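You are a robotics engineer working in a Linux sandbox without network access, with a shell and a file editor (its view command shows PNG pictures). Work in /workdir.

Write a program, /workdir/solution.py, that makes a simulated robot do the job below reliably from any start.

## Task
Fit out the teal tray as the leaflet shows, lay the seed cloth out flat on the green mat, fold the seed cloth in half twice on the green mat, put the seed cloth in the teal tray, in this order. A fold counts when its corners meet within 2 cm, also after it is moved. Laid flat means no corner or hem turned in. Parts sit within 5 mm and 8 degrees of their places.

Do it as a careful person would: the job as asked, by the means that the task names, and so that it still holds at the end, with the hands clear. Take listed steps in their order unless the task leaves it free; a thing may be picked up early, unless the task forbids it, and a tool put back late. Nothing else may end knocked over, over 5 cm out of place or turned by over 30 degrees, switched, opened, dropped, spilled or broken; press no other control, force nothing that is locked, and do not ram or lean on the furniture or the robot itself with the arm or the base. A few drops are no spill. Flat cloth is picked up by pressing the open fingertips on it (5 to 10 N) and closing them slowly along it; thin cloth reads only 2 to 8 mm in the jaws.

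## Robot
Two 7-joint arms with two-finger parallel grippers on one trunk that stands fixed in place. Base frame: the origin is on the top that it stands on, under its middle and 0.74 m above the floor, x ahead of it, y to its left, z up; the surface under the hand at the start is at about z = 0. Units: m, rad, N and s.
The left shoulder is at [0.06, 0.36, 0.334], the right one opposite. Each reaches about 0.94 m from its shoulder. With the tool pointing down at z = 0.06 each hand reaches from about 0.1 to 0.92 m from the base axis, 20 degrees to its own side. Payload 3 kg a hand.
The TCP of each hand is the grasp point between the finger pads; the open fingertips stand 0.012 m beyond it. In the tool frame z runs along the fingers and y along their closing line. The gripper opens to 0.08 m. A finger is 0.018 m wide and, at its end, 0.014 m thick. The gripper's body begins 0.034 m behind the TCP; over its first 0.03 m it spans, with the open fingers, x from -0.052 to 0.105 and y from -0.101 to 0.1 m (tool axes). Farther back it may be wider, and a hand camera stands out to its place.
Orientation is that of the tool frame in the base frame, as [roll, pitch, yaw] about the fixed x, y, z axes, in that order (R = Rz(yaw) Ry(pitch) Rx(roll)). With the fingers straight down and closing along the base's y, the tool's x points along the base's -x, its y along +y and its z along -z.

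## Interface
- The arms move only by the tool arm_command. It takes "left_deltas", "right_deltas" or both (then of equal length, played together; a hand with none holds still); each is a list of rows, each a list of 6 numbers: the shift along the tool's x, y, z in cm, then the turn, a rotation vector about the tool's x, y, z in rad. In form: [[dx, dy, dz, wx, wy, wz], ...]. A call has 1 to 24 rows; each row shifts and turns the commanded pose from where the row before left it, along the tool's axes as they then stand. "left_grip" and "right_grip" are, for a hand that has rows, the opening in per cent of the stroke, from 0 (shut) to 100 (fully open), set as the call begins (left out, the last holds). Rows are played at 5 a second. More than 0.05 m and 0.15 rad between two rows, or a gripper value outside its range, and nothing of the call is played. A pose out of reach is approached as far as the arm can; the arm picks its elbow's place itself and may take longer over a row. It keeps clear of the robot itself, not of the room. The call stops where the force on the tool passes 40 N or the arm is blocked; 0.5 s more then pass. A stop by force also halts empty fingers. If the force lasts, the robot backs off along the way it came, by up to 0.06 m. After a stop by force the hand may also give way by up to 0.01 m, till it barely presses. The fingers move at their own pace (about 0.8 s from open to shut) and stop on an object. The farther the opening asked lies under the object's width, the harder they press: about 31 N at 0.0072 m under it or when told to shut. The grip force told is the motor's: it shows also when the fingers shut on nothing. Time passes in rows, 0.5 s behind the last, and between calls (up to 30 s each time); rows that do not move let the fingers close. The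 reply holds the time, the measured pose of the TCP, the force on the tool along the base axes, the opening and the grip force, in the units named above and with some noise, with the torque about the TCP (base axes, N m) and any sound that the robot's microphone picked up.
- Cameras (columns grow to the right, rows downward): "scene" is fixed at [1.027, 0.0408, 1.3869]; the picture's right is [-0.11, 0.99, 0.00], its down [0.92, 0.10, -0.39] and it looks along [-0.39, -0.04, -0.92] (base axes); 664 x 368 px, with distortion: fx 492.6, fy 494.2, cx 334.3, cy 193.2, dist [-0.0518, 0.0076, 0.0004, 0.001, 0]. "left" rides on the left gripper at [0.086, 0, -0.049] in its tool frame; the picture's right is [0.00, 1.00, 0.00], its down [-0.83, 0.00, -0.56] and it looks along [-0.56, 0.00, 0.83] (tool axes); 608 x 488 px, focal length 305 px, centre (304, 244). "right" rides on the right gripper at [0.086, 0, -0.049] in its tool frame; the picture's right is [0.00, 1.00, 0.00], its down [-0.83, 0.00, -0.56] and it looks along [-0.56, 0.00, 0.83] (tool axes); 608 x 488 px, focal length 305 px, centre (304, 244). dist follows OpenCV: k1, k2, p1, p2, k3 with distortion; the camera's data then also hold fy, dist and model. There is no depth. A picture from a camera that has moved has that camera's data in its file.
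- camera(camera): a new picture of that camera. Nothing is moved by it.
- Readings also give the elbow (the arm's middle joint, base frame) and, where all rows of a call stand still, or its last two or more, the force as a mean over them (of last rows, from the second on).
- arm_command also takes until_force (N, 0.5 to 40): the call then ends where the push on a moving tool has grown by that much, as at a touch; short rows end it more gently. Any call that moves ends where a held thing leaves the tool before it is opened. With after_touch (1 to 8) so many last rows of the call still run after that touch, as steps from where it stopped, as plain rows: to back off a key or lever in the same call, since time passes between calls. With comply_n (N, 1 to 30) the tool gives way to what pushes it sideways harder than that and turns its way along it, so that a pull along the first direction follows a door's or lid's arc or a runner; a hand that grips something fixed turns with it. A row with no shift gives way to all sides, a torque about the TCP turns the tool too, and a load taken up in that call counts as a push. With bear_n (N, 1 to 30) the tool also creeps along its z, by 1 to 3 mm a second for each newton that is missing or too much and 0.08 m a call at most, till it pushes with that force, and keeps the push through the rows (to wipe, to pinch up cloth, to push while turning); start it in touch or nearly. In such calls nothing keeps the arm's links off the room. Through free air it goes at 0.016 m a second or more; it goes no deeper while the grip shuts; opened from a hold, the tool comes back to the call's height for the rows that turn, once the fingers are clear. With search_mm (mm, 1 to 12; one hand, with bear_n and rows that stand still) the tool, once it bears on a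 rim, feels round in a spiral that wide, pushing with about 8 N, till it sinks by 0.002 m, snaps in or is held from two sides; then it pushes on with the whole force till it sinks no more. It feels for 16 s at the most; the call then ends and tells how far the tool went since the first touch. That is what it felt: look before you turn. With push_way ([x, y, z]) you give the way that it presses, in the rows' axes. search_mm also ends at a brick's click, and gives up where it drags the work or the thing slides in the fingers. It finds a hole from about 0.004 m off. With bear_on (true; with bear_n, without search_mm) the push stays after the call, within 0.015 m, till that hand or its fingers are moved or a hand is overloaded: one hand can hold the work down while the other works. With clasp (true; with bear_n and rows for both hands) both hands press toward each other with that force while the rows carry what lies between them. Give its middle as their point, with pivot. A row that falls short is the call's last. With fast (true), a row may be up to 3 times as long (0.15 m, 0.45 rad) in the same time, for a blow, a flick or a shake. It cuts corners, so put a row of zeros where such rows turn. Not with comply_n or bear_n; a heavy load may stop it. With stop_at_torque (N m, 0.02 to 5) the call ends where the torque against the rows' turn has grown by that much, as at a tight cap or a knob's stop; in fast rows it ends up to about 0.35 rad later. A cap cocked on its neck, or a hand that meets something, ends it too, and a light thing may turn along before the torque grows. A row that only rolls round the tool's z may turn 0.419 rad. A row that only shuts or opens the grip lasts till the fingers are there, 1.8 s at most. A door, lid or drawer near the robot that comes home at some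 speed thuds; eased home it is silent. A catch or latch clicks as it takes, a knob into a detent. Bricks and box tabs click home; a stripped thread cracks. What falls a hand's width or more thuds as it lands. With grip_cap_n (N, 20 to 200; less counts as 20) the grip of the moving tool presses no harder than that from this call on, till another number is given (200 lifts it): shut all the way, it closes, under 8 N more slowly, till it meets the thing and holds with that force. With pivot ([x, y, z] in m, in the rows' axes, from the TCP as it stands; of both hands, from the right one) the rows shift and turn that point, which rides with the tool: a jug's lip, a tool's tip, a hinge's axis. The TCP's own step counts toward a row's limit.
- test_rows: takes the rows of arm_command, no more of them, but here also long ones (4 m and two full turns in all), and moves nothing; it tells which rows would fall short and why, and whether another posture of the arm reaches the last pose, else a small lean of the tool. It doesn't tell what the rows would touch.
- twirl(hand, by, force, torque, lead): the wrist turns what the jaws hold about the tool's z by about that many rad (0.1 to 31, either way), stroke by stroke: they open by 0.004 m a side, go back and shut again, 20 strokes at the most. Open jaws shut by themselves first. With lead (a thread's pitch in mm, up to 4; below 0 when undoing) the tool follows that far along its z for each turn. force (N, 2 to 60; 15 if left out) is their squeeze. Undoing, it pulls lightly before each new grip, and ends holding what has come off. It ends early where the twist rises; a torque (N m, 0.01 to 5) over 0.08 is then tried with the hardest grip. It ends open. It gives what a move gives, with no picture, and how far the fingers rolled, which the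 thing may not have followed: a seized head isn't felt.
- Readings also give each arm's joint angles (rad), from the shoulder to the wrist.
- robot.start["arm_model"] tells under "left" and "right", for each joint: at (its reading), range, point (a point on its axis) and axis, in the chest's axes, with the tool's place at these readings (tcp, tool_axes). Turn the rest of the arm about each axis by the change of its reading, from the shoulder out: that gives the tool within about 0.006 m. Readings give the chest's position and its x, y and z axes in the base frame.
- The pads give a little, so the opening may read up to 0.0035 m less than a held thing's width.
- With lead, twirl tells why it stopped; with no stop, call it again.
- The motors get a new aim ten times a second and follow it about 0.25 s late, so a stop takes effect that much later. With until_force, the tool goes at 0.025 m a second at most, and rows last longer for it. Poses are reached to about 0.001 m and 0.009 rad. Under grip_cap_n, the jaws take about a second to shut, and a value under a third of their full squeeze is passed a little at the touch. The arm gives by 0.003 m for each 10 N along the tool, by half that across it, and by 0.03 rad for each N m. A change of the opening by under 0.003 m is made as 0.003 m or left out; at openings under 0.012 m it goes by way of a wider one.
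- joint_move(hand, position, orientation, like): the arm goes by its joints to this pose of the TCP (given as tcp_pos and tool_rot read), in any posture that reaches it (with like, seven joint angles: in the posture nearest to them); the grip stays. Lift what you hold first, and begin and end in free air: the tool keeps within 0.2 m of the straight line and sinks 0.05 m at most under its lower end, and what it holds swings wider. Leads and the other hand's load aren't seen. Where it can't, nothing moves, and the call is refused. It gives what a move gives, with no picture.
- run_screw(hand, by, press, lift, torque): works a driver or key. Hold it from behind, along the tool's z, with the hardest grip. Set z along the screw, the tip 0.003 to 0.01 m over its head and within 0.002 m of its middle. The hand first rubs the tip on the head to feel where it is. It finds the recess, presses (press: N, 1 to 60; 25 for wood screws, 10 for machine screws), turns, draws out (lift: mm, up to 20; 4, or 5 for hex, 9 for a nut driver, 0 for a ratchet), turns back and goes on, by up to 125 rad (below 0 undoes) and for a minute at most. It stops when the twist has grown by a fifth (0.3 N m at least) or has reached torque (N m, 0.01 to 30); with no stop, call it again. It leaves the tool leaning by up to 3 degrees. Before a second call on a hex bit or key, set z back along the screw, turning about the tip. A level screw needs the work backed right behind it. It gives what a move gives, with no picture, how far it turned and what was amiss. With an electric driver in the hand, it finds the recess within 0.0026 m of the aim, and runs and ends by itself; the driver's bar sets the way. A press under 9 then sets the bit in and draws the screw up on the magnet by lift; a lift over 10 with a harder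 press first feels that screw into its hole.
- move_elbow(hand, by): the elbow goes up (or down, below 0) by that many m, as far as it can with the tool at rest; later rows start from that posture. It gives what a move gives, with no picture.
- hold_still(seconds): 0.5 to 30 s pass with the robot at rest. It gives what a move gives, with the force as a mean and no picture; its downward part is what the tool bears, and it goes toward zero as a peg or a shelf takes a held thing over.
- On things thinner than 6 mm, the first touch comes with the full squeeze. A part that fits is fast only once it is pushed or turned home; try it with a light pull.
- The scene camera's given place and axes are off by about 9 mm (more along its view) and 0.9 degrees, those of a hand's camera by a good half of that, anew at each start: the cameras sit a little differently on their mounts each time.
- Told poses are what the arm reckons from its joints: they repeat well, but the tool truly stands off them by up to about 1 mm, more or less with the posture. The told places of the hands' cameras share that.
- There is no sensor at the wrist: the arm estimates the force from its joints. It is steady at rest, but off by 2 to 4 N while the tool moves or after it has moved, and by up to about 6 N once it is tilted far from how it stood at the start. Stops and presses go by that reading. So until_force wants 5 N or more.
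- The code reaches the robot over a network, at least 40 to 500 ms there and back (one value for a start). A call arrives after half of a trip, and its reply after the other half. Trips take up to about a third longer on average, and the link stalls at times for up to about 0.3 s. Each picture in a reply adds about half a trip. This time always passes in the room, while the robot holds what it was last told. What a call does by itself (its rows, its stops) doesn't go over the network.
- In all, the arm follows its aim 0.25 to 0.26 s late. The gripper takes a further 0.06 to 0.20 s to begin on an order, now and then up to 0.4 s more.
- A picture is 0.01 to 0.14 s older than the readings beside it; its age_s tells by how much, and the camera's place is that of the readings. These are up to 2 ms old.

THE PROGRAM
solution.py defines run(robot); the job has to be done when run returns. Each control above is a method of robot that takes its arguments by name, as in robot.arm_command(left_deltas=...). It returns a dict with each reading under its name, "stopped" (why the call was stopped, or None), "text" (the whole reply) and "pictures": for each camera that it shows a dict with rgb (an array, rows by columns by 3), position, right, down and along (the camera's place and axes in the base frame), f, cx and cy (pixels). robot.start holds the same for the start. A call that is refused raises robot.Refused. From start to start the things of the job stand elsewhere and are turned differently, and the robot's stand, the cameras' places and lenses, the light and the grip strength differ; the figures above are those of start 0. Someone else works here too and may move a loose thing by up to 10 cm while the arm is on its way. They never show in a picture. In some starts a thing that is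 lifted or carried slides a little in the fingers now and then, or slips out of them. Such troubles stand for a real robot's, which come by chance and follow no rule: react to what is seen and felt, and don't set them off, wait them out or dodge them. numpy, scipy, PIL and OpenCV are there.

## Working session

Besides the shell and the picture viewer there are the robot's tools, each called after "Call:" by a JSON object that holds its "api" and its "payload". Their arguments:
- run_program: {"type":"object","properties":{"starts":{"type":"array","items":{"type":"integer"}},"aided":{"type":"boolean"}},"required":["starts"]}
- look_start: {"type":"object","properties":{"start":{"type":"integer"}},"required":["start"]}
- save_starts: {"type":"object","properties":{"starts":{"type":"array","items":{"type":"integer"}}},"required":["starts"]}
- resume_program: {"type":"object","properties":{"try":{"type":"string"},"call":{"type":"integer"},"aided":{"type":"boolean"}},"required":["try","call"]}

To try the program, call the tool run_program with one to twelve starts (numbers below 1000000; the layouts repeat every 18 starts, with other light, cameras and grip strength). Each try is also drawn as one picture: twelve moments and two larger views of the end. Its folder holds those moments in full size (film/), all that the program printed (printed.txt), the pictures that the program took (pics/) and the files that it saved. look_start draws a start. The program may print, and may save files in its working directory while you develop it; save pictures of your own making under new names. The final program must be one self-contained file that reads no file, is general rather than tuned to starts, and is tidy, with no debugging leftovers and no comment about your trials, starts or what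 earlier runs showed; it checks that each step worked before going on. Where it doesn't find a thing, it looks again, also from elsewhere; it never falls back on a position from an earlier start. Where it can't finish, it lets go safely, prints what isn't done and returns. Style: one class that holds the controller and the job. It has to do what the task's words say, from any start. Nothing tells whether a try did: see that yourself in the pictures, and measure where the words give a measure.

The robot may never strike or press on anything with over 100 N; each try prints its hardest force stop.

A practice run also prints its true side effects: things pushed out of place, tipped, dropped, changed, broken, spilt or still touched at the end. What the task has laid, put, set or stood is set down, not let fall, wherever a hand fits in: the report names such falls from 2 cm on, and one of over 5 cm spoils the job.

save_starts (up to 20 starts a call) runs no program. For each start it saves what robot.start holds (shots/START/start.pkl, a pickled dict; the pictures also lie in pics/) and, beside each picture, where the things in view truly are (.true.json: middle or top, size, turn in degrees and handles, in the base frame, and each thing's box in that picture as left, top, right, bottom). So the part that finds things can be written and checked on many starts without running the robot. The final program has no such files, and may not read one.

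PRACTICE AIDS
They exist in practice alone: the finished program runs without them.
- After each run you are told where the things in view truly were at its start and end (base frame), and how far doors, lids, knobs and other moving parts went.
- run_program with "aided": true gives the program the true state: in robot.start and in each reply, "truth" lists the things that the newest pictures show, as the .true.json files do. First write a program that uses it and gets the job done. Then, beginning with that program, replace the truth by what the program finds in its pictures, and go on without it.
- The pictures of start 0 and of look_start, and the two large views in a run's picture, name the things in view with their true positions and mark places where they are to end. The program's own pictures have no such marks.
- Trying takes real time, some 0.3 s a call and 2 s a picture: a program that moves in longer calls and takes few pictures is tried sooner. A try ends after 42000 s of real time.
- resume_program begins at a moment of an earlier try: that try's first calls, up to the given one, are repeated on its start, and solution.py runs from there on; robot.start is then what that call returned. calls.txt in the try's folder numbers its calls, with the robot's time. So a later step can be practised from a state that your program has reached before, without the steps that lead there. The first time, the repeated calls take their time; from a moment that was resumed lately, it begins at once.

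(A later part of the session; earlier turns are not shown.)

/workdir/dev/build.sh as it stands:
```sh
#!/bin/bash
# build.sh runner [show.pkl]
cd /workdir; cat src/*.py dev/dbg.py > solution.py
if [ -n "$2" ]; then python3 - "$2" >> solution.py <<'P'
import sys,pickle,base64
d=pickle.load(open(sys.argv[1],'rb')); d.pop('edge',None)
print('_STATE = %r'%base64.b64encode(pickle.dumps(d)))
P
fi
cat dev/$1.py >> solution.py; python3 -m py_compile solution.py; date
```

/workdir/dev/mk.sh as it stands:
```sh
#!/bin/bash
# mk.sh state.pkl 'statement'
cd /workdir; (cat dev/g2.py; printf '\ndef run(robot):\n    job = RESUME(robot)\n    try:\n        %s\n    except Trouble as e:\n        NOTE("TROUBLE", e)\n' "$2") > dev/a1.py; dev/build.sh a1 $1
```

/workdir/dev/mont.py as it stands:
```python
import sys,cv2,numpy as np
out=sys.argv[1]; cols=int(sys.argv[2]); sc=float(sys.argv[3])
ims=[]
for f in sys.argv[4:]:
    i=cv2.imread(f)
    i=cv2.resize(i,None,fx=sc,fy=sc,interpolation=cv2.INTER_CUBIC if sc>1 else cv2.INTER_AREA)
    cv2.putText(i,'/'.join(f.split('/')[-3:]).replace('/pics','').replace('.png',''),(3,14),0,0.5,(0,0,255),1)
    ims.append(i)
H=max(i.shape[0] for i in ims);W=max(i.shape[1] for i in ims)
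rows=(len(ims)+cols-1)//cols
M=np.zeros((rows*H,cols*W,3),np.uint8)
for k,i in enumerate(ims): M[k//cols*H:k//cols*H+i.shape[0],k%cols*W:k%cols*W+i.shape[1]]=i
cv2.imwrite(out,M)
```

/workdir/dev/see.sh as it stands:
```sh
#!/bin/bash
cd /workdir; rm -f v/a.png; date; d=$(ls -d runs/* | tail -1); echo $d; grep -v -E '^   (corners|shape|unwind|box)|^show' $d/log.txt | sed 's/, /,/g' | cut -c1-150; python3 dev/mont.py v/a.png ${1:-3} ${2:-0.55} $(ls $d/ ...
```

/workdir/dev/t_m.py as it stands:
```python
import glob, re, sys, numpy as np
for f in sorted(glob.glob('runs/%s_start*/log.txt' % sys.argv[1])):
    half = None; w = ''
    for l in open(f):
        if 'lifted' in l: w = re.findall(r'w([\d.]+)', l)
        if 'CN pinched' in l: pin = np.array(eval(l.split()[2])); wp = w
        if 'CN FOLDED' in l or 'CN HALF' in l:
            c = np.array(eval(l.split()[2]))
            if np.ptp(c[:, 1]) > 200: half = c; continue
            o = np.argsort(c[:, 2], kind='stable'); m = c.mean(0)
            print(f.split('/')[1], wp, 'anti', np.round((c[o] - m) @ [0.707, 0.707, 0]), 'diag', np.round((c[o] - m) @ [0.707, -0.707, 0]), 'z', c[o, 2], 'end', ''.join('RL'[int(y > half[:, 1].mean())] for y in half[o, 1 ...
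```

Call:
{"api": "resume_program", "payload": {"try": "077_start14", "call": 159, "aided": true}}

```text
start 14: the program ran to its end; ended at 343 s after 41 calls; force stops 0; side effects: none; picture: runs/103_start14/film.png
truly, at the start (base frame, m): teal tray middle [0.507, 0.321, 0.016], turned 87.0 degrees; bamboo lath middle [0.511, -0.497, 0.011], turned 165.0 degrees; bamboo lath middle [0.546, -0.349, 0.022], turned 88.0 degrees; bamboo lath middle [0.548, -0.295, 0.022], turned 88.0 degrees; bamboo lath middle [0.549, -0.241, 0.022], turned 88.0 degrees; seed cloth middle [0.446, 0.018, 0.025], its own corners [[0.547, 0.01, 0.008], [0.459, 0.01, 0.001], [0.386, 0.028, 0.001], [0.476, -0.001, 0.039]], 16% lying open; green mat top [0.51, 0.005, 0.0], turned 90.0 degrees; teal tray top [0.514, 0.321, 0.016], turned 87.0 degrees; parts board middle [0.517, -0.321, 0.014], turned 88.0 degrees; leaflet middle [0.194, -0.019, 0.133], turned 93.0 degrees
truly, at the end (base frame, m): teal tray middle [0.507, 0.321, 0.016], turned 87.0 degrees; bamboo lath middle [0.511, -0.497, 0.011], turned 165.0 degrees; bamboo lath middle [0.546, -0.349, 0.022], turned 88.0 degrees; bamboo lath middle [0.548, -0.295, 0.022], turned 88.0 degrees; bamboo lath middle [0.549, -0.241, 0.022], turned 88.0 degrees; white seed label middle [0.379, -0.286, 0.049], turned 88.0 degrees; seed cloth middle [0.547, -0.031, 0.007], its own corners [[0.572, -0.103, 0.001], [0.612, -0.112, 0.001], [0.615, -0.112, 0.002], [0.611, -0.109, 0.005]], 26% lying open; green mat top [0.51, 0.005, 0.0], turned 90.0 degrees; teal tray top [0.514, 0.321, 0.016], turned 87.0 degrees; parts board middle [0.517, -0.321, 0.014], turned 88.0 degrees; leaflet middle [0.194, -0.019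, 0.133], turned 93.0 degrees
```

```bash
cd /workdir && dev/see.sh 4 0.5; python3 dev/t_m.py 103
```

```text
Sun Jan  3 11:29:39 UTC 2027
runs/103_start14
   CN HALF [[613,-153,2],[615,-148,1],[613,168,1],[614,164,2]] pairs 4 5 all 321 0.009
 287.5 pressed   l [470   6  16] F[-1  0  5] w43.6 g0 | r [ 460 -376  300] F[2 1 0] w79.9 g0 |  rt14
 295.3 pinch     l [470   6  16] F[ 0 -2  7] w5.6 g5 |  rt37
 296.4 lifted    l [470   8  28] F[ 0 -1  0] w5.2 g4 | r [ 460 -376  300] F[2 1 0] w79.9 g0 |  rt40
   CN 0.07 0.5 [[590,-133,2],[592,-129,1],[587,148,1],[589,143,2]] pairs 5 5 all 281 0.074
gap 0.02486293895281735 [0.549 0.006 0.04  3.143 0.38  0.   ]
   CN astride [[589,-133,2],[592,-129,1],[587,148,1],[589,143,2]] pairs 5 5 all 281 0.074
   CN closing [[589,-132,2],[592,-129,1],[587,148,1],[589,143,2]] pairs 4 5 all 280 0.074
   CN closing [[589,-130,2],[592,-126,1],[588,143,1],[589,139,2]] pairs 4 5 all 273 0.074
   CN closing [[591,-123,2],[593,-120,1],[590,134,1],[592,130,2]] pairs 4 5 all 257 0.074
 315.3 lifted    l [469   5  70] F[-1  0  1] w5.2 g5 | r [549   6  40] F[ 2 -1  1] w5.2 g2 |  rt90
   CN pinched [[591,-123,2],[593,-120,1],[590,134,1],[592,130,2]] pairs 4 5 all 257 0.074
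   CN turned [[607,-87,31],[631,-75,22],[632,-80,17],[634,-79,24]] pairs 5 7 all 29 0.186
   CN laid [[572,-103,1],[610,-112,1],[614,-112,2],[610,-109,5]] pairs 4 5 all 43 0.042
   CN FOLDED [[572,-103,1],[612,-112,1],[615,-112,2],[611,-109,5]] pairs 3 5 all 44 0.022
103_start14 ['5.2', '5.2'] anti [-17.   5.   7.   6.] diag [-26.   9.  11.   6.] z [1 1 2 5] end RRLL drawn in [30 28 34 34]
```

View /workdir/v/a.png

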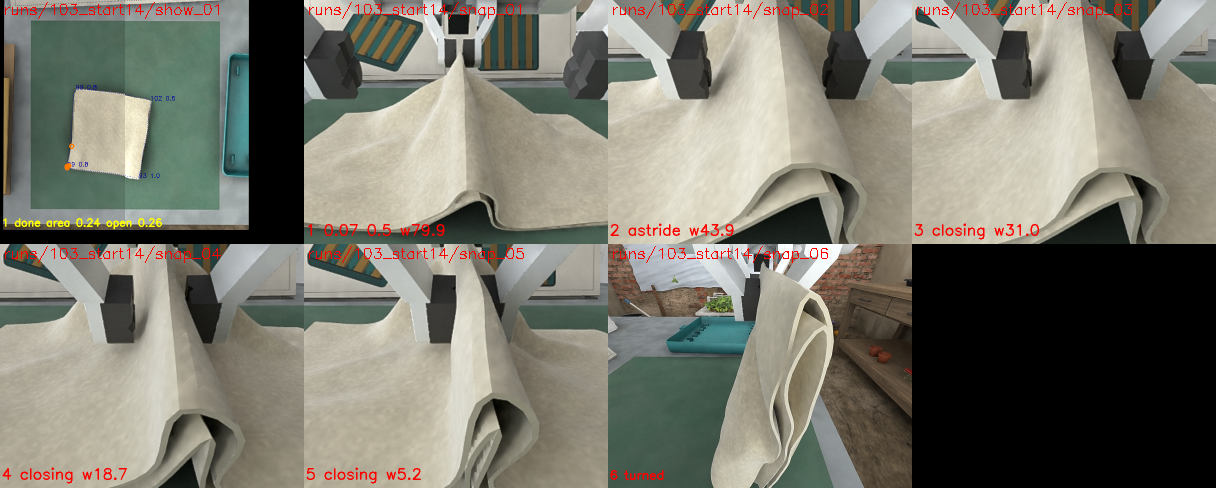

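```bash
cd /workdir && dev/mk.sh runs/077_start14/show_10.pkl 'tent(job, stages=((0.07, 0.45),), U=0.13, DEEP=0.024, PR=0.35)'
```

```text
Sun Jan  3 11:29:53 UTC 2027
```

Call:
{"api": "resume_program", "payload": {"try": "077_start14", "call": 159, "aided": true}}

```text
start 14: the program ran to its end; ended at 340 s after 41 calls; force stops 0; side effects: none; picture: runs/104_start14/film.png
truly, at the start (base frame, m): teal tray middle [0.507, 0.321, 0.016], turned 87.0 degrees; bamboo lath middle [0.511, -0.497, 0.011], turned 165.0 degrees; bamboo lath middle [0.546, -0.349, 0.022], turned 88.0 degrees; bamboo lath middle [0.548, -0.295, 0.022], turned 88.0 degrees; bamboo lath middle [0.549, -0.241, 0.022], turned 88.0 degrees; seed cloth middle [0.446, 0.018, 0.025], its own corners [[0.547, 0.01, 0.008], [0.459, 0.01, 0.001], [0.386, 0.028, 0.001], [0.476, -0.001, 0.039]], 16% lying open; green mat top [0.51, 0.005, 0.0], turned 90.0 degrees; teal tray top [0.514, 0.321, 0.016], turned 87.0 degrees; parts board middle [0.517, -0.321, 0.014], turned 88.0 degrees; leaflet middle [0.194, -0.019, 0.133], turned 93.0 degrees
truly, at the end (base frame, m): teal tray middle [0.507, 0.321, 0.016], turned 87.0 degrees; bamboo lath middle [0.511, -0.497, 0.011], turned 165.0 degrees; bamboo lath middle [0.546, -0.349, 0.022], turned 88.0 degrees; bamboo lath middle [0.548, -0.295, 0.022], turned 88.0 degrees; bamboo lath middle [0.549, -0.241, 0.022], turned 88.0 degrees; white seed label middle [0.379, -0.286, 0.049], turned 88.0 degrees; seed cloth middle [0.552, -0.014, 0.004], its own corners [[0.612, -0.096, 0.001], [0.621, -0.093, 0.006], [0.622, -0.096, 0.007], [0.618, -0.097, 0.007]], 27% lying open; green mat top [0.51, 0.005, 0.0],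 turned 90.0 degrees; teal tray top [0.514, 0.321, 0.016], turned 87.0 degrees; parts board middle [0.517, -0.321, 0.014], turned 88.0 degrees; leaflet middle [0.194, -0.019, 0.133], turned 93.0 degrees
```

```bash
cd /workdir && dev/see.sh 4 0.45 | grep -v closing; python3 dev/t_m.py 104
```

```text
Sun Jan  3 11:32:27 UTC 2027
runs/104_start14
   CN HALF [[613,-153,2],[615,-148,1],[613,168,1],[614,164,2]] pairs 4 5 all 321 0.009
 287.5 pressed   l [470   6  16] F[-1  1  5] w43.6 g0 | r [ 460 -376  300] F[2 1 0] w79.9 g0 |  rt12
 296.0 pinch     l [470   6  16] F[ 1 -1  8] w5.8 g5 |  rt31
 296.9 SHORT left [ 0.47   0.006  0.032 -0.004  0.298 -0.001] off 4 [ 0.43  0.57  0.21  2.22 -1.22  0.3   1.75] [0.2692,0.245,0.557] stopped in row 2 
 296.9 lifted    l [470   7  27] F[0 0 0] w5.6 g4 | r [ 460 -376  300] F[2 1 0] w79.9 g0 | stopped in row 2 (left hand): the held thing left the tool;
   CN 0.07 0.5 [[589,-134,2],[592,-130,1],[588,150,1],[589,146,3]] pairs 5 5 all 284 0.073
gap 0.04939782173212098 [0.577 0.006 0.029 3.143 0.35  0.   ]
   CN astride [[589,-134,2],[592,-130,1],[588,150,1],[589,145,3]] pairs 5 5 all 284 0.073
 312.0 lifted    l [469   5  70] F[-1  0  0] w5.6 g6 | r [577   6  30] F[3 1 0] w5.8 g1 |  rt68
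   CN pinched [[593,-122,2],[595,-120,1],[595,133,1],[597,129,2]] pairs 3 5 all 255 0.073
   CN turned [[618,-87,32],[638,-77,26],[635,-88,24],[642,-85,30]] pairs 10 10 all 24 0.184
   CN laid [[612,-96,1],[621,-93,6],[622,-96,7],[617,-97,7]] pairs 3 5 all 12 0.04
   CN FOLDED [[612,-96,1],[621,-93,6],[622,-96,7],[618,-97,7]] pairs 3 4 all 12 0.013
104_start14 ['5.6', '5.8'] anti [-5.  4.  2. -1.] diag [-4.  0.  3.  1.] z [1 6 7 7] end RRLL drawn in [31 28 35 35]
```

View /workdir/v/a.png

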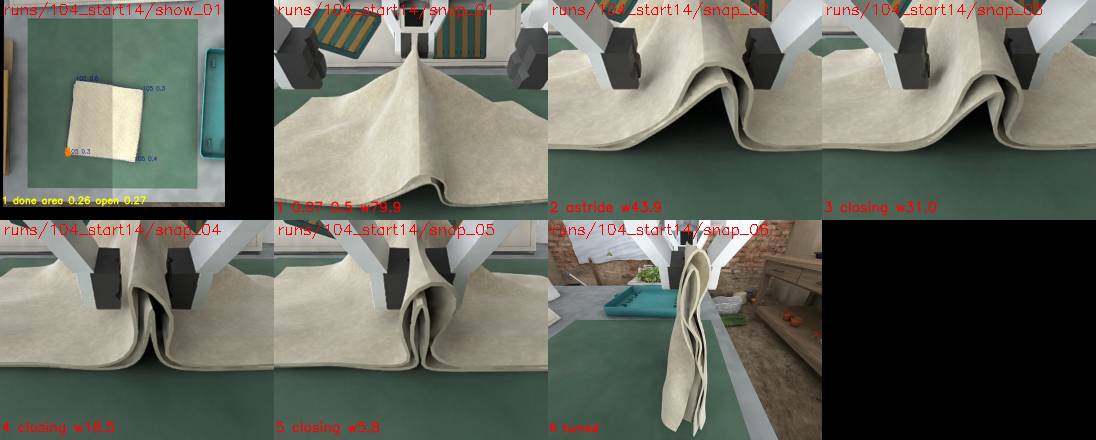

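```bash
cd /workdir && cp -r src dev/old/src_104 && cp dev/g2.py dev/old/g2_104.py && cat src/f_parts.py; cat dev/r_cloth.py dev/r_all.py
```

```text
        self.leaflet = locate_leaflet([self.corrected(view) for view in views[2:4]], self.mat)

    def table(self, pitch=0.004):
        return table_grid((0.16, self.mat[1] - 0.64), (self.mat[0] + 0.27, self.mat[1] + 0.56), pitch)

    def seat(self, slot):
        return beside(self.tray, (0.0, slot), TRAY_FLOOR + LATH[2] / 2)

    def look_round(self, wider=0.0):
        """Find the tray, the board, the laths and the free part of the mat, from three sides."""
        self.rise(HANDS)
        views = []
        for x, aside, z, yaw, pitch in ((0.41, 0.38, 0.33, 0.4, -0.2), (0.5, 0.47, 0.33, 1.57, -0.15), (0.66, 0.25, 0.31, 2.8, -0.1)):
            self.move({hand: camera_pose((x, self.mat[1] + max(aside - wider, 0.25) * SIDE[hand]), z + wider / 2, -yaw * SIDE[hand], pitch)
                       for hand in HANDS}, opening=STROKE)
            views += [self.look(hand) for hand in HANDS]
            self.unwind()
        grid = self.table()
        allowed = np.ones(grid.shape[:2], np.float32)
        if self.leaflet is not None:
            allowed[(grid @ self.leaflet.normal < self.leaflet.depth) & (np.abs(grid[..., 1] - self.mat[1]) < 0.24)] = 0
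        self.tray = locate_tray(views[0::2], grid)
        self.board = locate_board(views[1::2], grid[:-15])
        self.laths = locate_laths(views, grid, allowed, [] if self.tray is None else [self.seat(slot) for slot in SLOTS])
        green = np.any([sample(mat_mask(view.rgb).astype(np.float32), project(view, at(grid, 0.0))) > 0.5 for view in views], 0)
        taken = (covered(grid - self.mat[:2], self.mat[2], np.full(2, self.mat[3] - 0.02), 0.004) > 0.5) & ~green
        self.clearance = 0.004 * cv2.distanceTransform((~taken).astype(np.uint8), cv2.DIST_L2, 3)
        PARTS(self)

    def see_tray(self, hand):
        """Find the tray afresh from above; returns the view."""
        for z in (0.27, 0.37, 0.3):
            self.travel(hand, camera_pose(beside(self.tray, (-0.06, 0.0), 0.0), z, self.tray[3], -0.25))
            view = self.look(hand)
            tray = locate_tray([view], self.table())
            if tray is not None:
                moved, self.tray = np.linalg.norm((tray - self.tray)[:2]), tray
                TRAYERR(self)
                if moved < 0.02:
                    return view
        raise Trouble("the tray was not found")

    def tray_stayed(self, hand):
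        """Whether the tray is still where it was seen."""
        tray, share = fit_tray([self.look(hand)], self.tray)
        NOTE('   stayed', np.round((tray - self.tray)[[0, 1, 3]] * 1000, 1), round(share, 2))
        ahead, aside = (tray - self.tray)[:2] @ turned(self.tray[3])[:2, :2]
        return share > 0.3 and abs(ahead) < 0.01 and abs(aside) < 0.004

    # ------------------------------------------------------------ moving rigid things

    def rise(self, hands):
        low = {hand: raised(self.aim[hand], SAFE_HEIGHT - self.aim[hand][2]) for hand in hands
               if self.aim[hand][2] < SAFE_HEIGHT - 0.03}
        if low:
            self.move(low, step=0.03)

    def travel(self, hand, goal):
        """Take one hand to a pose by a way that is clear of the table's things, and park the other."""
        other, start = OTHER[hand], self.aim[hand]
        holding = self.width(hand) < STROKE - 0.01 and self.state[hand + "_grasp_force"] > 5
        self.rise([other])
        parked = pose((0.5, self.mat[1] + SIDE[other] * 0.53 + 0.03), 0.38, -0.3 * SIDE[other])
        if np.linalg.norm(self.aim[other] - parked) > 0.02:
            self.move({other: parked})
        ends = [raised(p, max(SAFE_HEIGHT - p[2], 0.0)) for p in (start, goal)]
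        path = [ends[0], *(shifted(p, (max(0.46 - p[0], 0.0), 0.0)) for p in ends), ends[1], goal]
        if np.linalg.norm((goal - start)[:2]) < 0.12 and min(start[2], goal[2]) > 0.1:
            path = [goal]
        path = [p for p, before in zip(path, [start] + path) if np.linalg.norm(p - before) > 1e-4] or [goal]
        (self.carry if holding else self.move)({hand: path}, step=0.035, rest=1)
        if np.linalg.norm(self.aim[hand] - goal) > 0.004:
            self.move({hand: raised(self.aim[hand], max(0.2 - self.aim[hand][2], 0.0))})
            self.unwind()
            self.move({hand: [ends[1], goal]}, step=0.025, rest=1)
        if np.linalg.norm(self.aim[hand] - goal) > 0.004:
            raise Trouble("the " + hand + " hand could not get to its place")

    def lower(self, hand, goal, clear):
        """Bring a hand down to a pose, feeling its way over the last stretch; returns by how much it fell short."""
        if self.aim[hand][2] > goal[2] + clear + 0.002 and self.move({hand: raised(goal, clear)}, step=0.02):
            return clear
        for _ in range(4):
            before = self.measured(hand)[2]
            self.move({hand: goal}, step=0.004, until_force=7)
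            if self.measured(hand)[2] - goal[2] < 0.006 or before - self.measured(hand)[2] < 0.003:
                break
        LOG('lowered', self, [hand])
        return self.measured(hand)[2] - goal[2]

    def release(self, hand, opening):
        self.stay([hand], 1, opening=opening)
        self.move({hand: shifted(raised(self.aim[hand], 0.06), -0.06 * tool_axes(self.aim[hand])[:2, 2])}, step=0.02)

    # ------------------------------------------------------------ the laths

    def lath_grips(self, hand, lath, offsets):
        """The ways in which a hand can take a lath, the best first; an offset puts its middle ahead of the fingers."""
        grips, boxes = [], self.boxes(lath)
        jaws = ((0.046, 0.0), (0.039, 0.0), (0.032, 0.0), (0.036, 0.005), (0.036, -0.005))
        for turns, offset, (opening, aside) in product(range(-2, 3), offsets, jaws):
            place = pose(lath, lath[2], lath[3] + turns * np.pi, lath[4] * (-1) ** turns)
            p = bringing(pose((offset, aside), 0.0, 0.0), place)
            if not in_reach(hand, p):
                continue
            tips = finger_points(p, opening)
            floor = max([0.001] + [size[2] for box, size in boxes if beyond_box(tips, box, size).min() < 0.0025])
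            depth = min(p[2] - floor - 0.0015, 0.003)
            bite = depth + (0.006 if abs(lath[5]) < 0.25 else 0.003 if abs(lath[5]) < 1.0 else 0.009)
            p[2] += TIP - depth
            missed = sum(np.linalg.norm((miss - p)[:2]) < 0.012 for miss in self.misses)
            if self.room_at(p, skip=lath) > 0.008 and self.room_at(raised(p, 0.1), STROKE) > 0.008 and bite > -0.001:
                worth = 100 * bite + 10 * opening - 20 * abs(aside) - 2 * abs(offset) - 0.05 * abs(p[3] + SIDE[hand] * 0.9) - 0.4 * missed
                grips.append(SimpleNamespace(pose=p, opening=opening, bite=bite, worth=worth,
                                             held=pose((offset, 0.0), depth - TIP, 0.0)))
        return sorted(grips, key=lambda grip: -grip.worth)

    def seating_grips(self, lath):
        """The grips with which the left hand can put a lath straight into the tray."""
        grips = self.lath_grips("left", lath, (0.04,)) if abs(lath[5]) < 0.3 and abs(lath[4]) < 0.04 else []
        return [grip for grip in grips if grip.bite > 0.007 and np.linalg.norm(grip.pose[:2] - shoulder("left")) < 0.75]

    def take_lath(self, hand, lath, grip):
        """Take a lath, after a last look at it from just above."""
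        self.move({hand: self.aim[hand]}, opening=STROKE)
        self.travel(hand, raised(grip.pose, 0.1))
        view = self.look(hand)
        now, share = fit_lath([view], [yellowness(view)], lath, [0.01, 0.01, FIXED, 0.05, FIXED, FIXED], (16, 8, 4, 2))
        NOTE('   hover', hand, np.round((now - lath)[[0, 1, 3]] * 1000, 1), round(share, 2), 'bite %.1f open %.0f s %.0f' % (grip.bite * 1000, grip.opening * 1000, grip.held[0] * 1000))
        if share < 0.25 or np.linalg.norm((now - lath)[:2]) > 0.025:
            raise Trouble("the lath is no longer where it was seen")
        goal = shifted(grip.pose, now - lath) + [0, 0, 0, now[3] - lath[3], 0, 0]
        goal[:2] += (turned(now[3] - lath[3]) - np.eye(3))[:2, :2] @ (grip.pose - lath)[:2]
        self.stay([hand], 1, opening=grip.opening)
        short = self.lower(hand, goal, 0.025)
        if short < grip.bite - 0.0015:
            self.stay([hand], 1, opening=0.0)
            LOG('shut', self, [hand])
            self.move({hand: raised(self.aim[hand], 0.008)}, step=0.004)
            if 0.008 < self.width(hand) < 0.029:
                self.laths = [other for other in self.laths if other is not lath]
                self.carry({hand: raised(self.aim[hand], 0.06)}, step=0.02)
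                LOG('lifted', self, [hand])
                return grip.held - [0, 0, max(short, 0.0), 0, 0, 0]
        self.misses.append(grip.pose)
        self.release(hand, grip.opening)
        raise Trouble("a lath could not be taken")

    def free_place(self, hand, held):
        """Where on the mat a hand can lay its lath for the left hand."""
        places = np.array([pose(self.mat[:2] + [x, y], LATH[2] / 2, yaw)
                           for x, y, yaw in product(*[np.arange(-0.165, 0.17, 0.015)] * 2, np.pi / 4 * np.arange(-4, 5))])
        along, across = (places[:, None, :2] + np.linspace(-0.109, 0.109, 9)[:, None] * way(places[:, 3] + turn).T[:, None]
                         for turn in (0.0, np.pi / 2))
        own, hands = (sample(self.clearance, (spots - self.table()[0, 0])[..., ::-1] / 0.004, 1.0) for spots in (along, across))
        worth = (np.minimum(own.min(1), 0.07) + 0.01 * np.minimum(hands / 0.02, 1).sum(1)
                 - 0.003 * np.abs(places[:, 3] - self.aim[hand][3]) - 0.1 * np.abs(places[:, 1] - self.mat[1] - 0.08))
        for k in np.argsort(-worth):
            if (own[k].min() < 0.02 or np.abs(along[k] - self.mat[:2]).max() > self.mat[3] / 2 - 0.03
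                    or any(beyond_box(along[k], box, size).min() < 0.05 for box, size in self.boxes())):
                continue
            p = bringing(held, places[k])
            if in_reach(hand, p) and self.room_at(p) > 0.003 and self.seating_grips(places[k]):
                return places[k]
        raise Trouble("there is no room on the mat for a lath")

    def lay_lath(self, hand, held):
        """Lay a held lath flat on the mat; returns its place. One that is held on edge is then tipped over."""
        place = self.free_place(hand, held)
        goal = bringing(held, place)
        NOTE('   stage', np.round(place, 3), np.round(goal, 3))
        if self.width(hand) > 0.017:
            self.travel(hand, raised(goal, 0.1))
            self.lower(hand, raised(goal, -0.002), 0.018)
        else:
            side = left_of(way(goal[3])) * np.sign(cross(way(goal[3]), self.mat[:2] - goal[:2]) or 1.0)
            goal = shifted(goal, -0.018 * side)
            self.travel(hand, raised(goal, 0.1))
            self.lower(hand, raised(goal, 0.004), 0.018)
            self.stay([hand], 1, opening=0.05)
            start = pose(goal, TIP + 0.018, goal[3])
            self.move({hand: [start, shifted(start, 0.036 * side)]}, step=0.006, rest=1)
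        self.release(hand, 0.05)
        return place

    def lath_in_hand(self, hand, held):
        """How a lath lies in a hand, seen against the mat, or None if its end is out of sight."""
        self.carry({hand: shifted(self.aim[hand], -0.2 * left_of(way(self.tray[3])))}, rest=1)
        view = seen_from_hand(self.look(hand), self.measured(hand))
        image = yellowness(view)
        points = np.linspace([-0.095, 0, 0], [-0.03, 0, 0], 131) + [0, 0, held[2]]
        yellow = sample(image, project(view, points)[None])[0] > 0.3
        if yellow[:12].any() or not yellow.any():
            return None
        guess = held + [points[yellow.argmax(), 0] + LATH[0] / 2 - held[0], 0, 0, 0, 0, 0]
        now, share = fit_lath([view], [image], guess, [0.01, 0.001, 0.002, FIXED, 0.05, FIXED], (24, 10, 5, 3), LATH - [0.001, 0.0013, 0.001])
        NOTE('   in hand', np.round(now * 1000, 1), round(share, 2), round(held[2] * 1000, 1))
        return now * [1, 0, 1, 0, 1, 0] if share > 0.4 else None

    def seat_lath(self, held, slot):
        """Lower the left hand's lath into a slot."""
        hand = "left"
        for _ in range(3):
            self.see_tray(hand)
            now = self.lath_in_hand(hand, held)
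            if now is None:
                break
            goal = bringing(now, self.seat(slot))
            self.carry({hand: [raised(goal, 0.12), raised(goal, 0.07)]}, step=0.03, rest=1)
            if self.tray_stayed(hand):
                short = self.lower(hand, raised(goal, -0.003), 0.04) - 0.003
                NOTE('   short %.1f' % (short * 1000))
                if short < 0.005 and self.holds(hand):
                    self.release(hand, 0.031)
                    return
            self.carry({hand: raised(self.aim[hand], 0.05)}, step=0.02)
        self.lay_lath(hand, held)

    def bring_lath(self, loose, slot):
        """Bring the handiest of the loose laths into a slot, by way of the mat if need be."""
        direct = [(grip.worth, lath, grip) for lath in loose for grip in self.seating_grips(lath)[:1]]
        if not direct:
            options = [(grip.worth - 2 * np.linalg.norm(lath[:2] - self.mat[:2]) - np.linalg.norm(lath[:2] - shoulder(hand)), hand, lath, grip)
                       for lath in loose for hand in HANDS for grip in self.lath_grips(hand, lath, np.arange(-0.09, 0.091, 0.015))[:1]]
            if not options:
                raise Trouble("no loose lath can be reached")
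            _, hand, lath, grip = max(options, key=lambda option: option[0])
            lath = self.lay_lath(hand, self.take_lath(hand, lath, grip))
            direct = [(0.0, lath, self.seating_grips(lath)[0])]
        _, lath, grip = max(direct, key=lambda option: option[0])
        held = self.take_lath("left", lath, grip)
        if self.width("left") > 0.019:
            self.seat_lath(held, slot)
        else:
            self.lay_lath("left", held)

    def fit_laths(self):
        """Fill the tray's four slots."""
        failures = 0
        for _ in range(ROUNDS):
            self.look_round(0.07 * (failures % 3))
            try:
                if self.tray is None:
                    raise Trouble("the tray was not found")
                self.label = None if self.board is None else beside(self.board, HOLDER, BOARD[2] + PLATE_HEIGHT)
                slots = [slot_of(lath, self.tray) for lath in self.laths]
                empty = [slot for slot in SLOTS if slot not in slots]
                if not empty:
                    return
                self.bring_lath([lath for lath, slot in zip(self.laths, slots) if slot is None], empty[0])
                failures = 0
            except Trouble as trouble:
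                NOTE('TROUBLE', trouble)
                failures += 1
                if failures > GIVE_UP: raise
        raise Trouble("the laths are not all in their slots")

    # ------------------------------------------------------------ the label

    def see_label(self, hand, label, lean, height):
        """Look from above at a label that should stand at a place; returns where it stands, or None."""
        self.travel(hand, raised(pose(label, label[2], label[3], lean), height))
        place, share = fit_label(self.look(hand), label, [0.006, 0.006, FIXED, 0.05, FIXED, FIXED], 0.034)
        NOTE('   label', np.round(place * 1000, 1), round(share, 2), [(t['centre'], t['yaw'], t['tilt']) for t in TRUE(self, 'white seed label')])
        return place if share > 0.5 else None

    def take_label(self, hand, lean):
        """Take the label by the edges of its plate; returns its place in the hand."""
        self.move({hand: self.aim[hand]}, opening=STROKE)
        for height in (0.09, 0.05):
            place = self.see_label(hand, self.label, lean, height)
            if place is None:
                raise Trouble("the label was not found")
            self.label = place
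        held = pose((0.0, 0.0), -0.004, 0.0, lean)
        if self.lower(hand, bringing(held, place), 0.03) < 0.005:
            self.stay([hand], 1, opening=0.0)
            LOG('shut', self, [hand])
            if abs(self.width(hand) - PLATE[1]) < 0.006:
                self.label = None
                self.carry({hand: raised(self.aim[hand], 0.035)}, step=0.008)
                return held
        self.release(hand, STROKE)
        raise Trouble("the label could not be taken")

    def seat_label(self, hand, held):
        """Lower a held label into the tray's pocket."""
        for _ in range(5):
            self.see_tray(hand)
            seat = beside(self.tray, POCKET, POCKET_FLOOR + PLATE_HEIGHT)
            self.carry({hand: [raised(bringing(held, seat), z) for z in (0.09, 0.042)]}, step=0.025, rest=1)
            view = self.look(hand)
            now, share = fit_label(seen_from_hand(view, self.measured(hand)), held, [0.002, 0.001, 0.002, 0.05, 0.1, 0.02], 0.0)
            pocket = locate_pocket(view, self.tray)
            NOTE('   in hand', np.round(now * 1000, 1).tolist(), round(share, 2), None if pocket is None else np.round((pocket - seat[:2]) * 1000, 1))
            held = now if share > 0.5 else held
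            if pocket is not None:
                seat[:2] = pocket
                goal = bringing(held, seat)
                self.carry({hand: raised(goal, 0.032)}, step=0.005, rest=1)
                if self.lower(hand, raised(goal, -0.005), 0.04) > 0.012:
                    self.stay([hand], 3, bear_n=12, search_mm=4, push_way=(-UP @ tool_axes(goal)).tolist())
                    LOG('searched', self, [hand])
                    self.lower(hand, pose(self.aim[hand], goal[2] - 0.005, *goal[3:]), 0.04)
                NOTE('   short %.1f' % ((self.measured(hand)[2] - goal[2]) * 1000))
                if abs(self.measured(hand)[2] - goal[2]) < 0.0042 and self.holds(hand):
                    self.release(hand, 0.07)
                    self.label = seat
                    return
            self.carry({hand: raised(self.aim[hand], 0.04)}, step=0.01)
        raise Trouble("the label would not go into the pocket")

    def fit_label(self):
        """Move the label from its holder on the board to the tray's pocket."""
        for attempt in range(GIVE_UP):
            if attempt:
                self.look_round(0.07 * (attempt % 3))
            if self.tray is None or self.board is None:
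                continue
            self.label = beside(self.board, HOLDER, BOARD[2] + PLATE_HEIGHT)
            pocket = beside(self.tray, POCKET, 0.0)
            _, hand, lean = min((max(abs(np.linalg.norm(arm_of(hand, pose(p, 0.0, p[3], lean))) - 0.54) for p in (pocket, self.label))
                                 + 0.1 * abs(lean), hand, lean) for hand in HANDS for lean in (-0.2, -0.1, 0.0, 0.1, 0.2))
            NOTE('   label by', hand, lean)
            try:
                held = self.take_label(hand, lean)
            except Trouble as trouble:
                NOTE('TROUBLE', trouble)
                continue
            self.seat_label(hand, held)
            if any(self.see_label(hand, self.label, lean, height) is not None for height in (0.08, 0.05)):
                return
        raise Trouble("the label is not in the tray's pocket")

def _parts(self):
    self.look_round()
    self.label = None if self.board is None else beside(self.board, HOLDER, BOARD[2] + PLATE_HEIGHT)
SproutingTrayJob.fit_laths = _parts
SproutingTrayJob.fit_label = lambda self: None
```

```bash
cd /workdir && grep -n -m6 -B1 'SHORT' runs/077_start7/log.txt | sed 's/  */ /g' | cut -c1-420; echo; grep -h 'SHORT' runs/077_start*/log.txt runs/055_start*/log.txt | grep -v 'held thing' | sed 's/  */ /g' | cut -c1-130 | head -40
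```

```text
65- CN turned [[632,-173,32],[608,-173,49],[646,-171,33],[640,-169,27]] pairs 9 10 all 41 0.192
66: 256.1 SHORT left [ 0.478 -0.036 0.028 -1.571 0.2 0.45 ] off 208 [ 0.13 0.89 0.45 1.66 -1.03 0.33 -0.34] [0.3459, 0.288, 0.474] || left hand out of reach, approached as far as the arm can: row 7 (row 7: the arm would meet the other arm; short by 0.004 m and 0.0 rad) left joints allow a turn about the tool's z of: [3.316, -2.967] right joints allow a turn about the tool's z of: [0.0, -3.142]
67: 256.1 SHORT right [ 0.495 -0.156 0.028 1.571 0.2 -0.45 ] off 191 [ 0.42 0.68 -0.01 1.99 0.87 0.04 -2.07] [0.3009, -0.254, 0.5279] || left hand out of reach, approached as far as the arm can: row 7 (row 7: the arm would meet the other arm; short by 0.004 m and 0.0 rad) left joints allow a turn about the tool's z of: [3.316, -2.967] right joints allow a turn about the tool's z of: [0.0, -3.142]

 279.8 SHORT left [ 0.478 0.115 0.028 -1.571 0.2 0.45 ] off 7 [ 1. 0.64 -0.53 2.56 -0.45 -0.52 -0.55] [0.2279, 0.1769, 0.546] stop
 279.8 SHORT right [ 0.495 -0.005 0.028 1.571 0.2 -0.45 ] off 6 [ 0.87 0.65 -0.06 2.33 0.45 -0.31 -1.25] [0.2299, -0.1691, 0.5368]
 281.6 SHORT right [ 0.5 -0.005 0.03 1.567 0.202 -0.442] off 8 [ 0.86 0.64 -0.06 2.33 0.44 -0.32 -1.25] [0.231, -0.1708, 0.5391] |
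 345.0 SHORT right [ 0.51 -0.062 0.357 1.571 -0.05 0. ] off 8 [ 1. -0.02 -0.39 2.04 -0.05 1.17 -0.94] [0.124, -0.319, 0.652] || le
 112.2 SHORT right [ 0.405 -0.063 0.018 1.599 -0. -0. ] off 10 [ 0.52 0.42 0.14 2.5 -0.26 0.22 -0.69] [0.2311, -0.2479, 0.5891] ||
 113.9 SHORT right [ 0.408 -0.062 0.158 1.599 0.005 -0.011] off 11 [ 0.4 0.07 0.31 2.55 -0.04 0.53 -0.86] [0.142, -0.298, 0.6439] 
 133.1 SHORT left [ 0.405 0.123 0.018 -1.609 -0. 0. ] off 8 [ 0.32 0.39 0.18 2.59 -0.48 0.17 -0.65] [0.241, 0.284, 0.595] || left 
 256.1 SHORT left [ 0.478 -0.036 0.028 -1.571 0.2 0.45 ] off 208 [ 0.13 0.89 0.45 1.66 -1.03 0.33 -0.34] [0.3459, 0.288, 0.474] ||
 256.1 SHORT right [ 0.495 -0.156 0.028 1.571 0.2 -0.45 ] off 191 [ 0.42 0.68 -0.01 1.99 0.87 0.04 -2.07] [0.3009, -0.254, 0.5279]
 210.8 SHORT right [ 0.325 -0.301 0.119 1.356 -0.01 0. ] off 117 [ 0.5 -0.88 -0.43 3.04 -0.41 0.97 -0.88] [-0.095, -0.4841, 0.5941
 451.1 SHORT left [ 6.000e-01 3.200e-02 2.900e-02 -2.795e+00 0.000e+00 2.000e-03] off 15 [ 0.16 0.81 0.39 1.83 -0.5 0.6 -1.93] [0.
 451.1 SHORT right [ 0.44 -0.035 0.032 1.187 0. 0.005] off 14 [ 0.67 0.5 0.03 2.35 -0.04 0.29 -0.46] [0.235, -0.219, 0.5711] stopp
 452.2 SHORT left [ 0.54 0.091 0.38 -1.604 0. 0. ] off 347 [ 0.14 0.74 0.42 1.86 -0.48 0.63 -1.92] [0.3228, 0.29, 0.5151] stopped 
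 452.2 SHORT right [ 0.54 -0.083 0.38 2.126 0. 0. ] off 355 [ 0.65 0.44 0.04 2.37 -0.04 0.33 -0.47] [0.223, -0.231, 0.586] stopped
 453.0 SHORT right [ 0.441 -0.037 0.17 1.203 0.002 0.005] off 109 [ 0.65 0.39 0.05 2.38 -0.04 0.37 -0.47] [0.2141, -0.2391, 0.5959
 292.3 SHORT right [ 0.5 -0.445 0.38 0.3 0. 0. ] off 89 [ 0.89 -0.47 -0.82 2.35 -0.36 1.15 0.01] [0.0489, -0.4691, 0.642] stopped 
```

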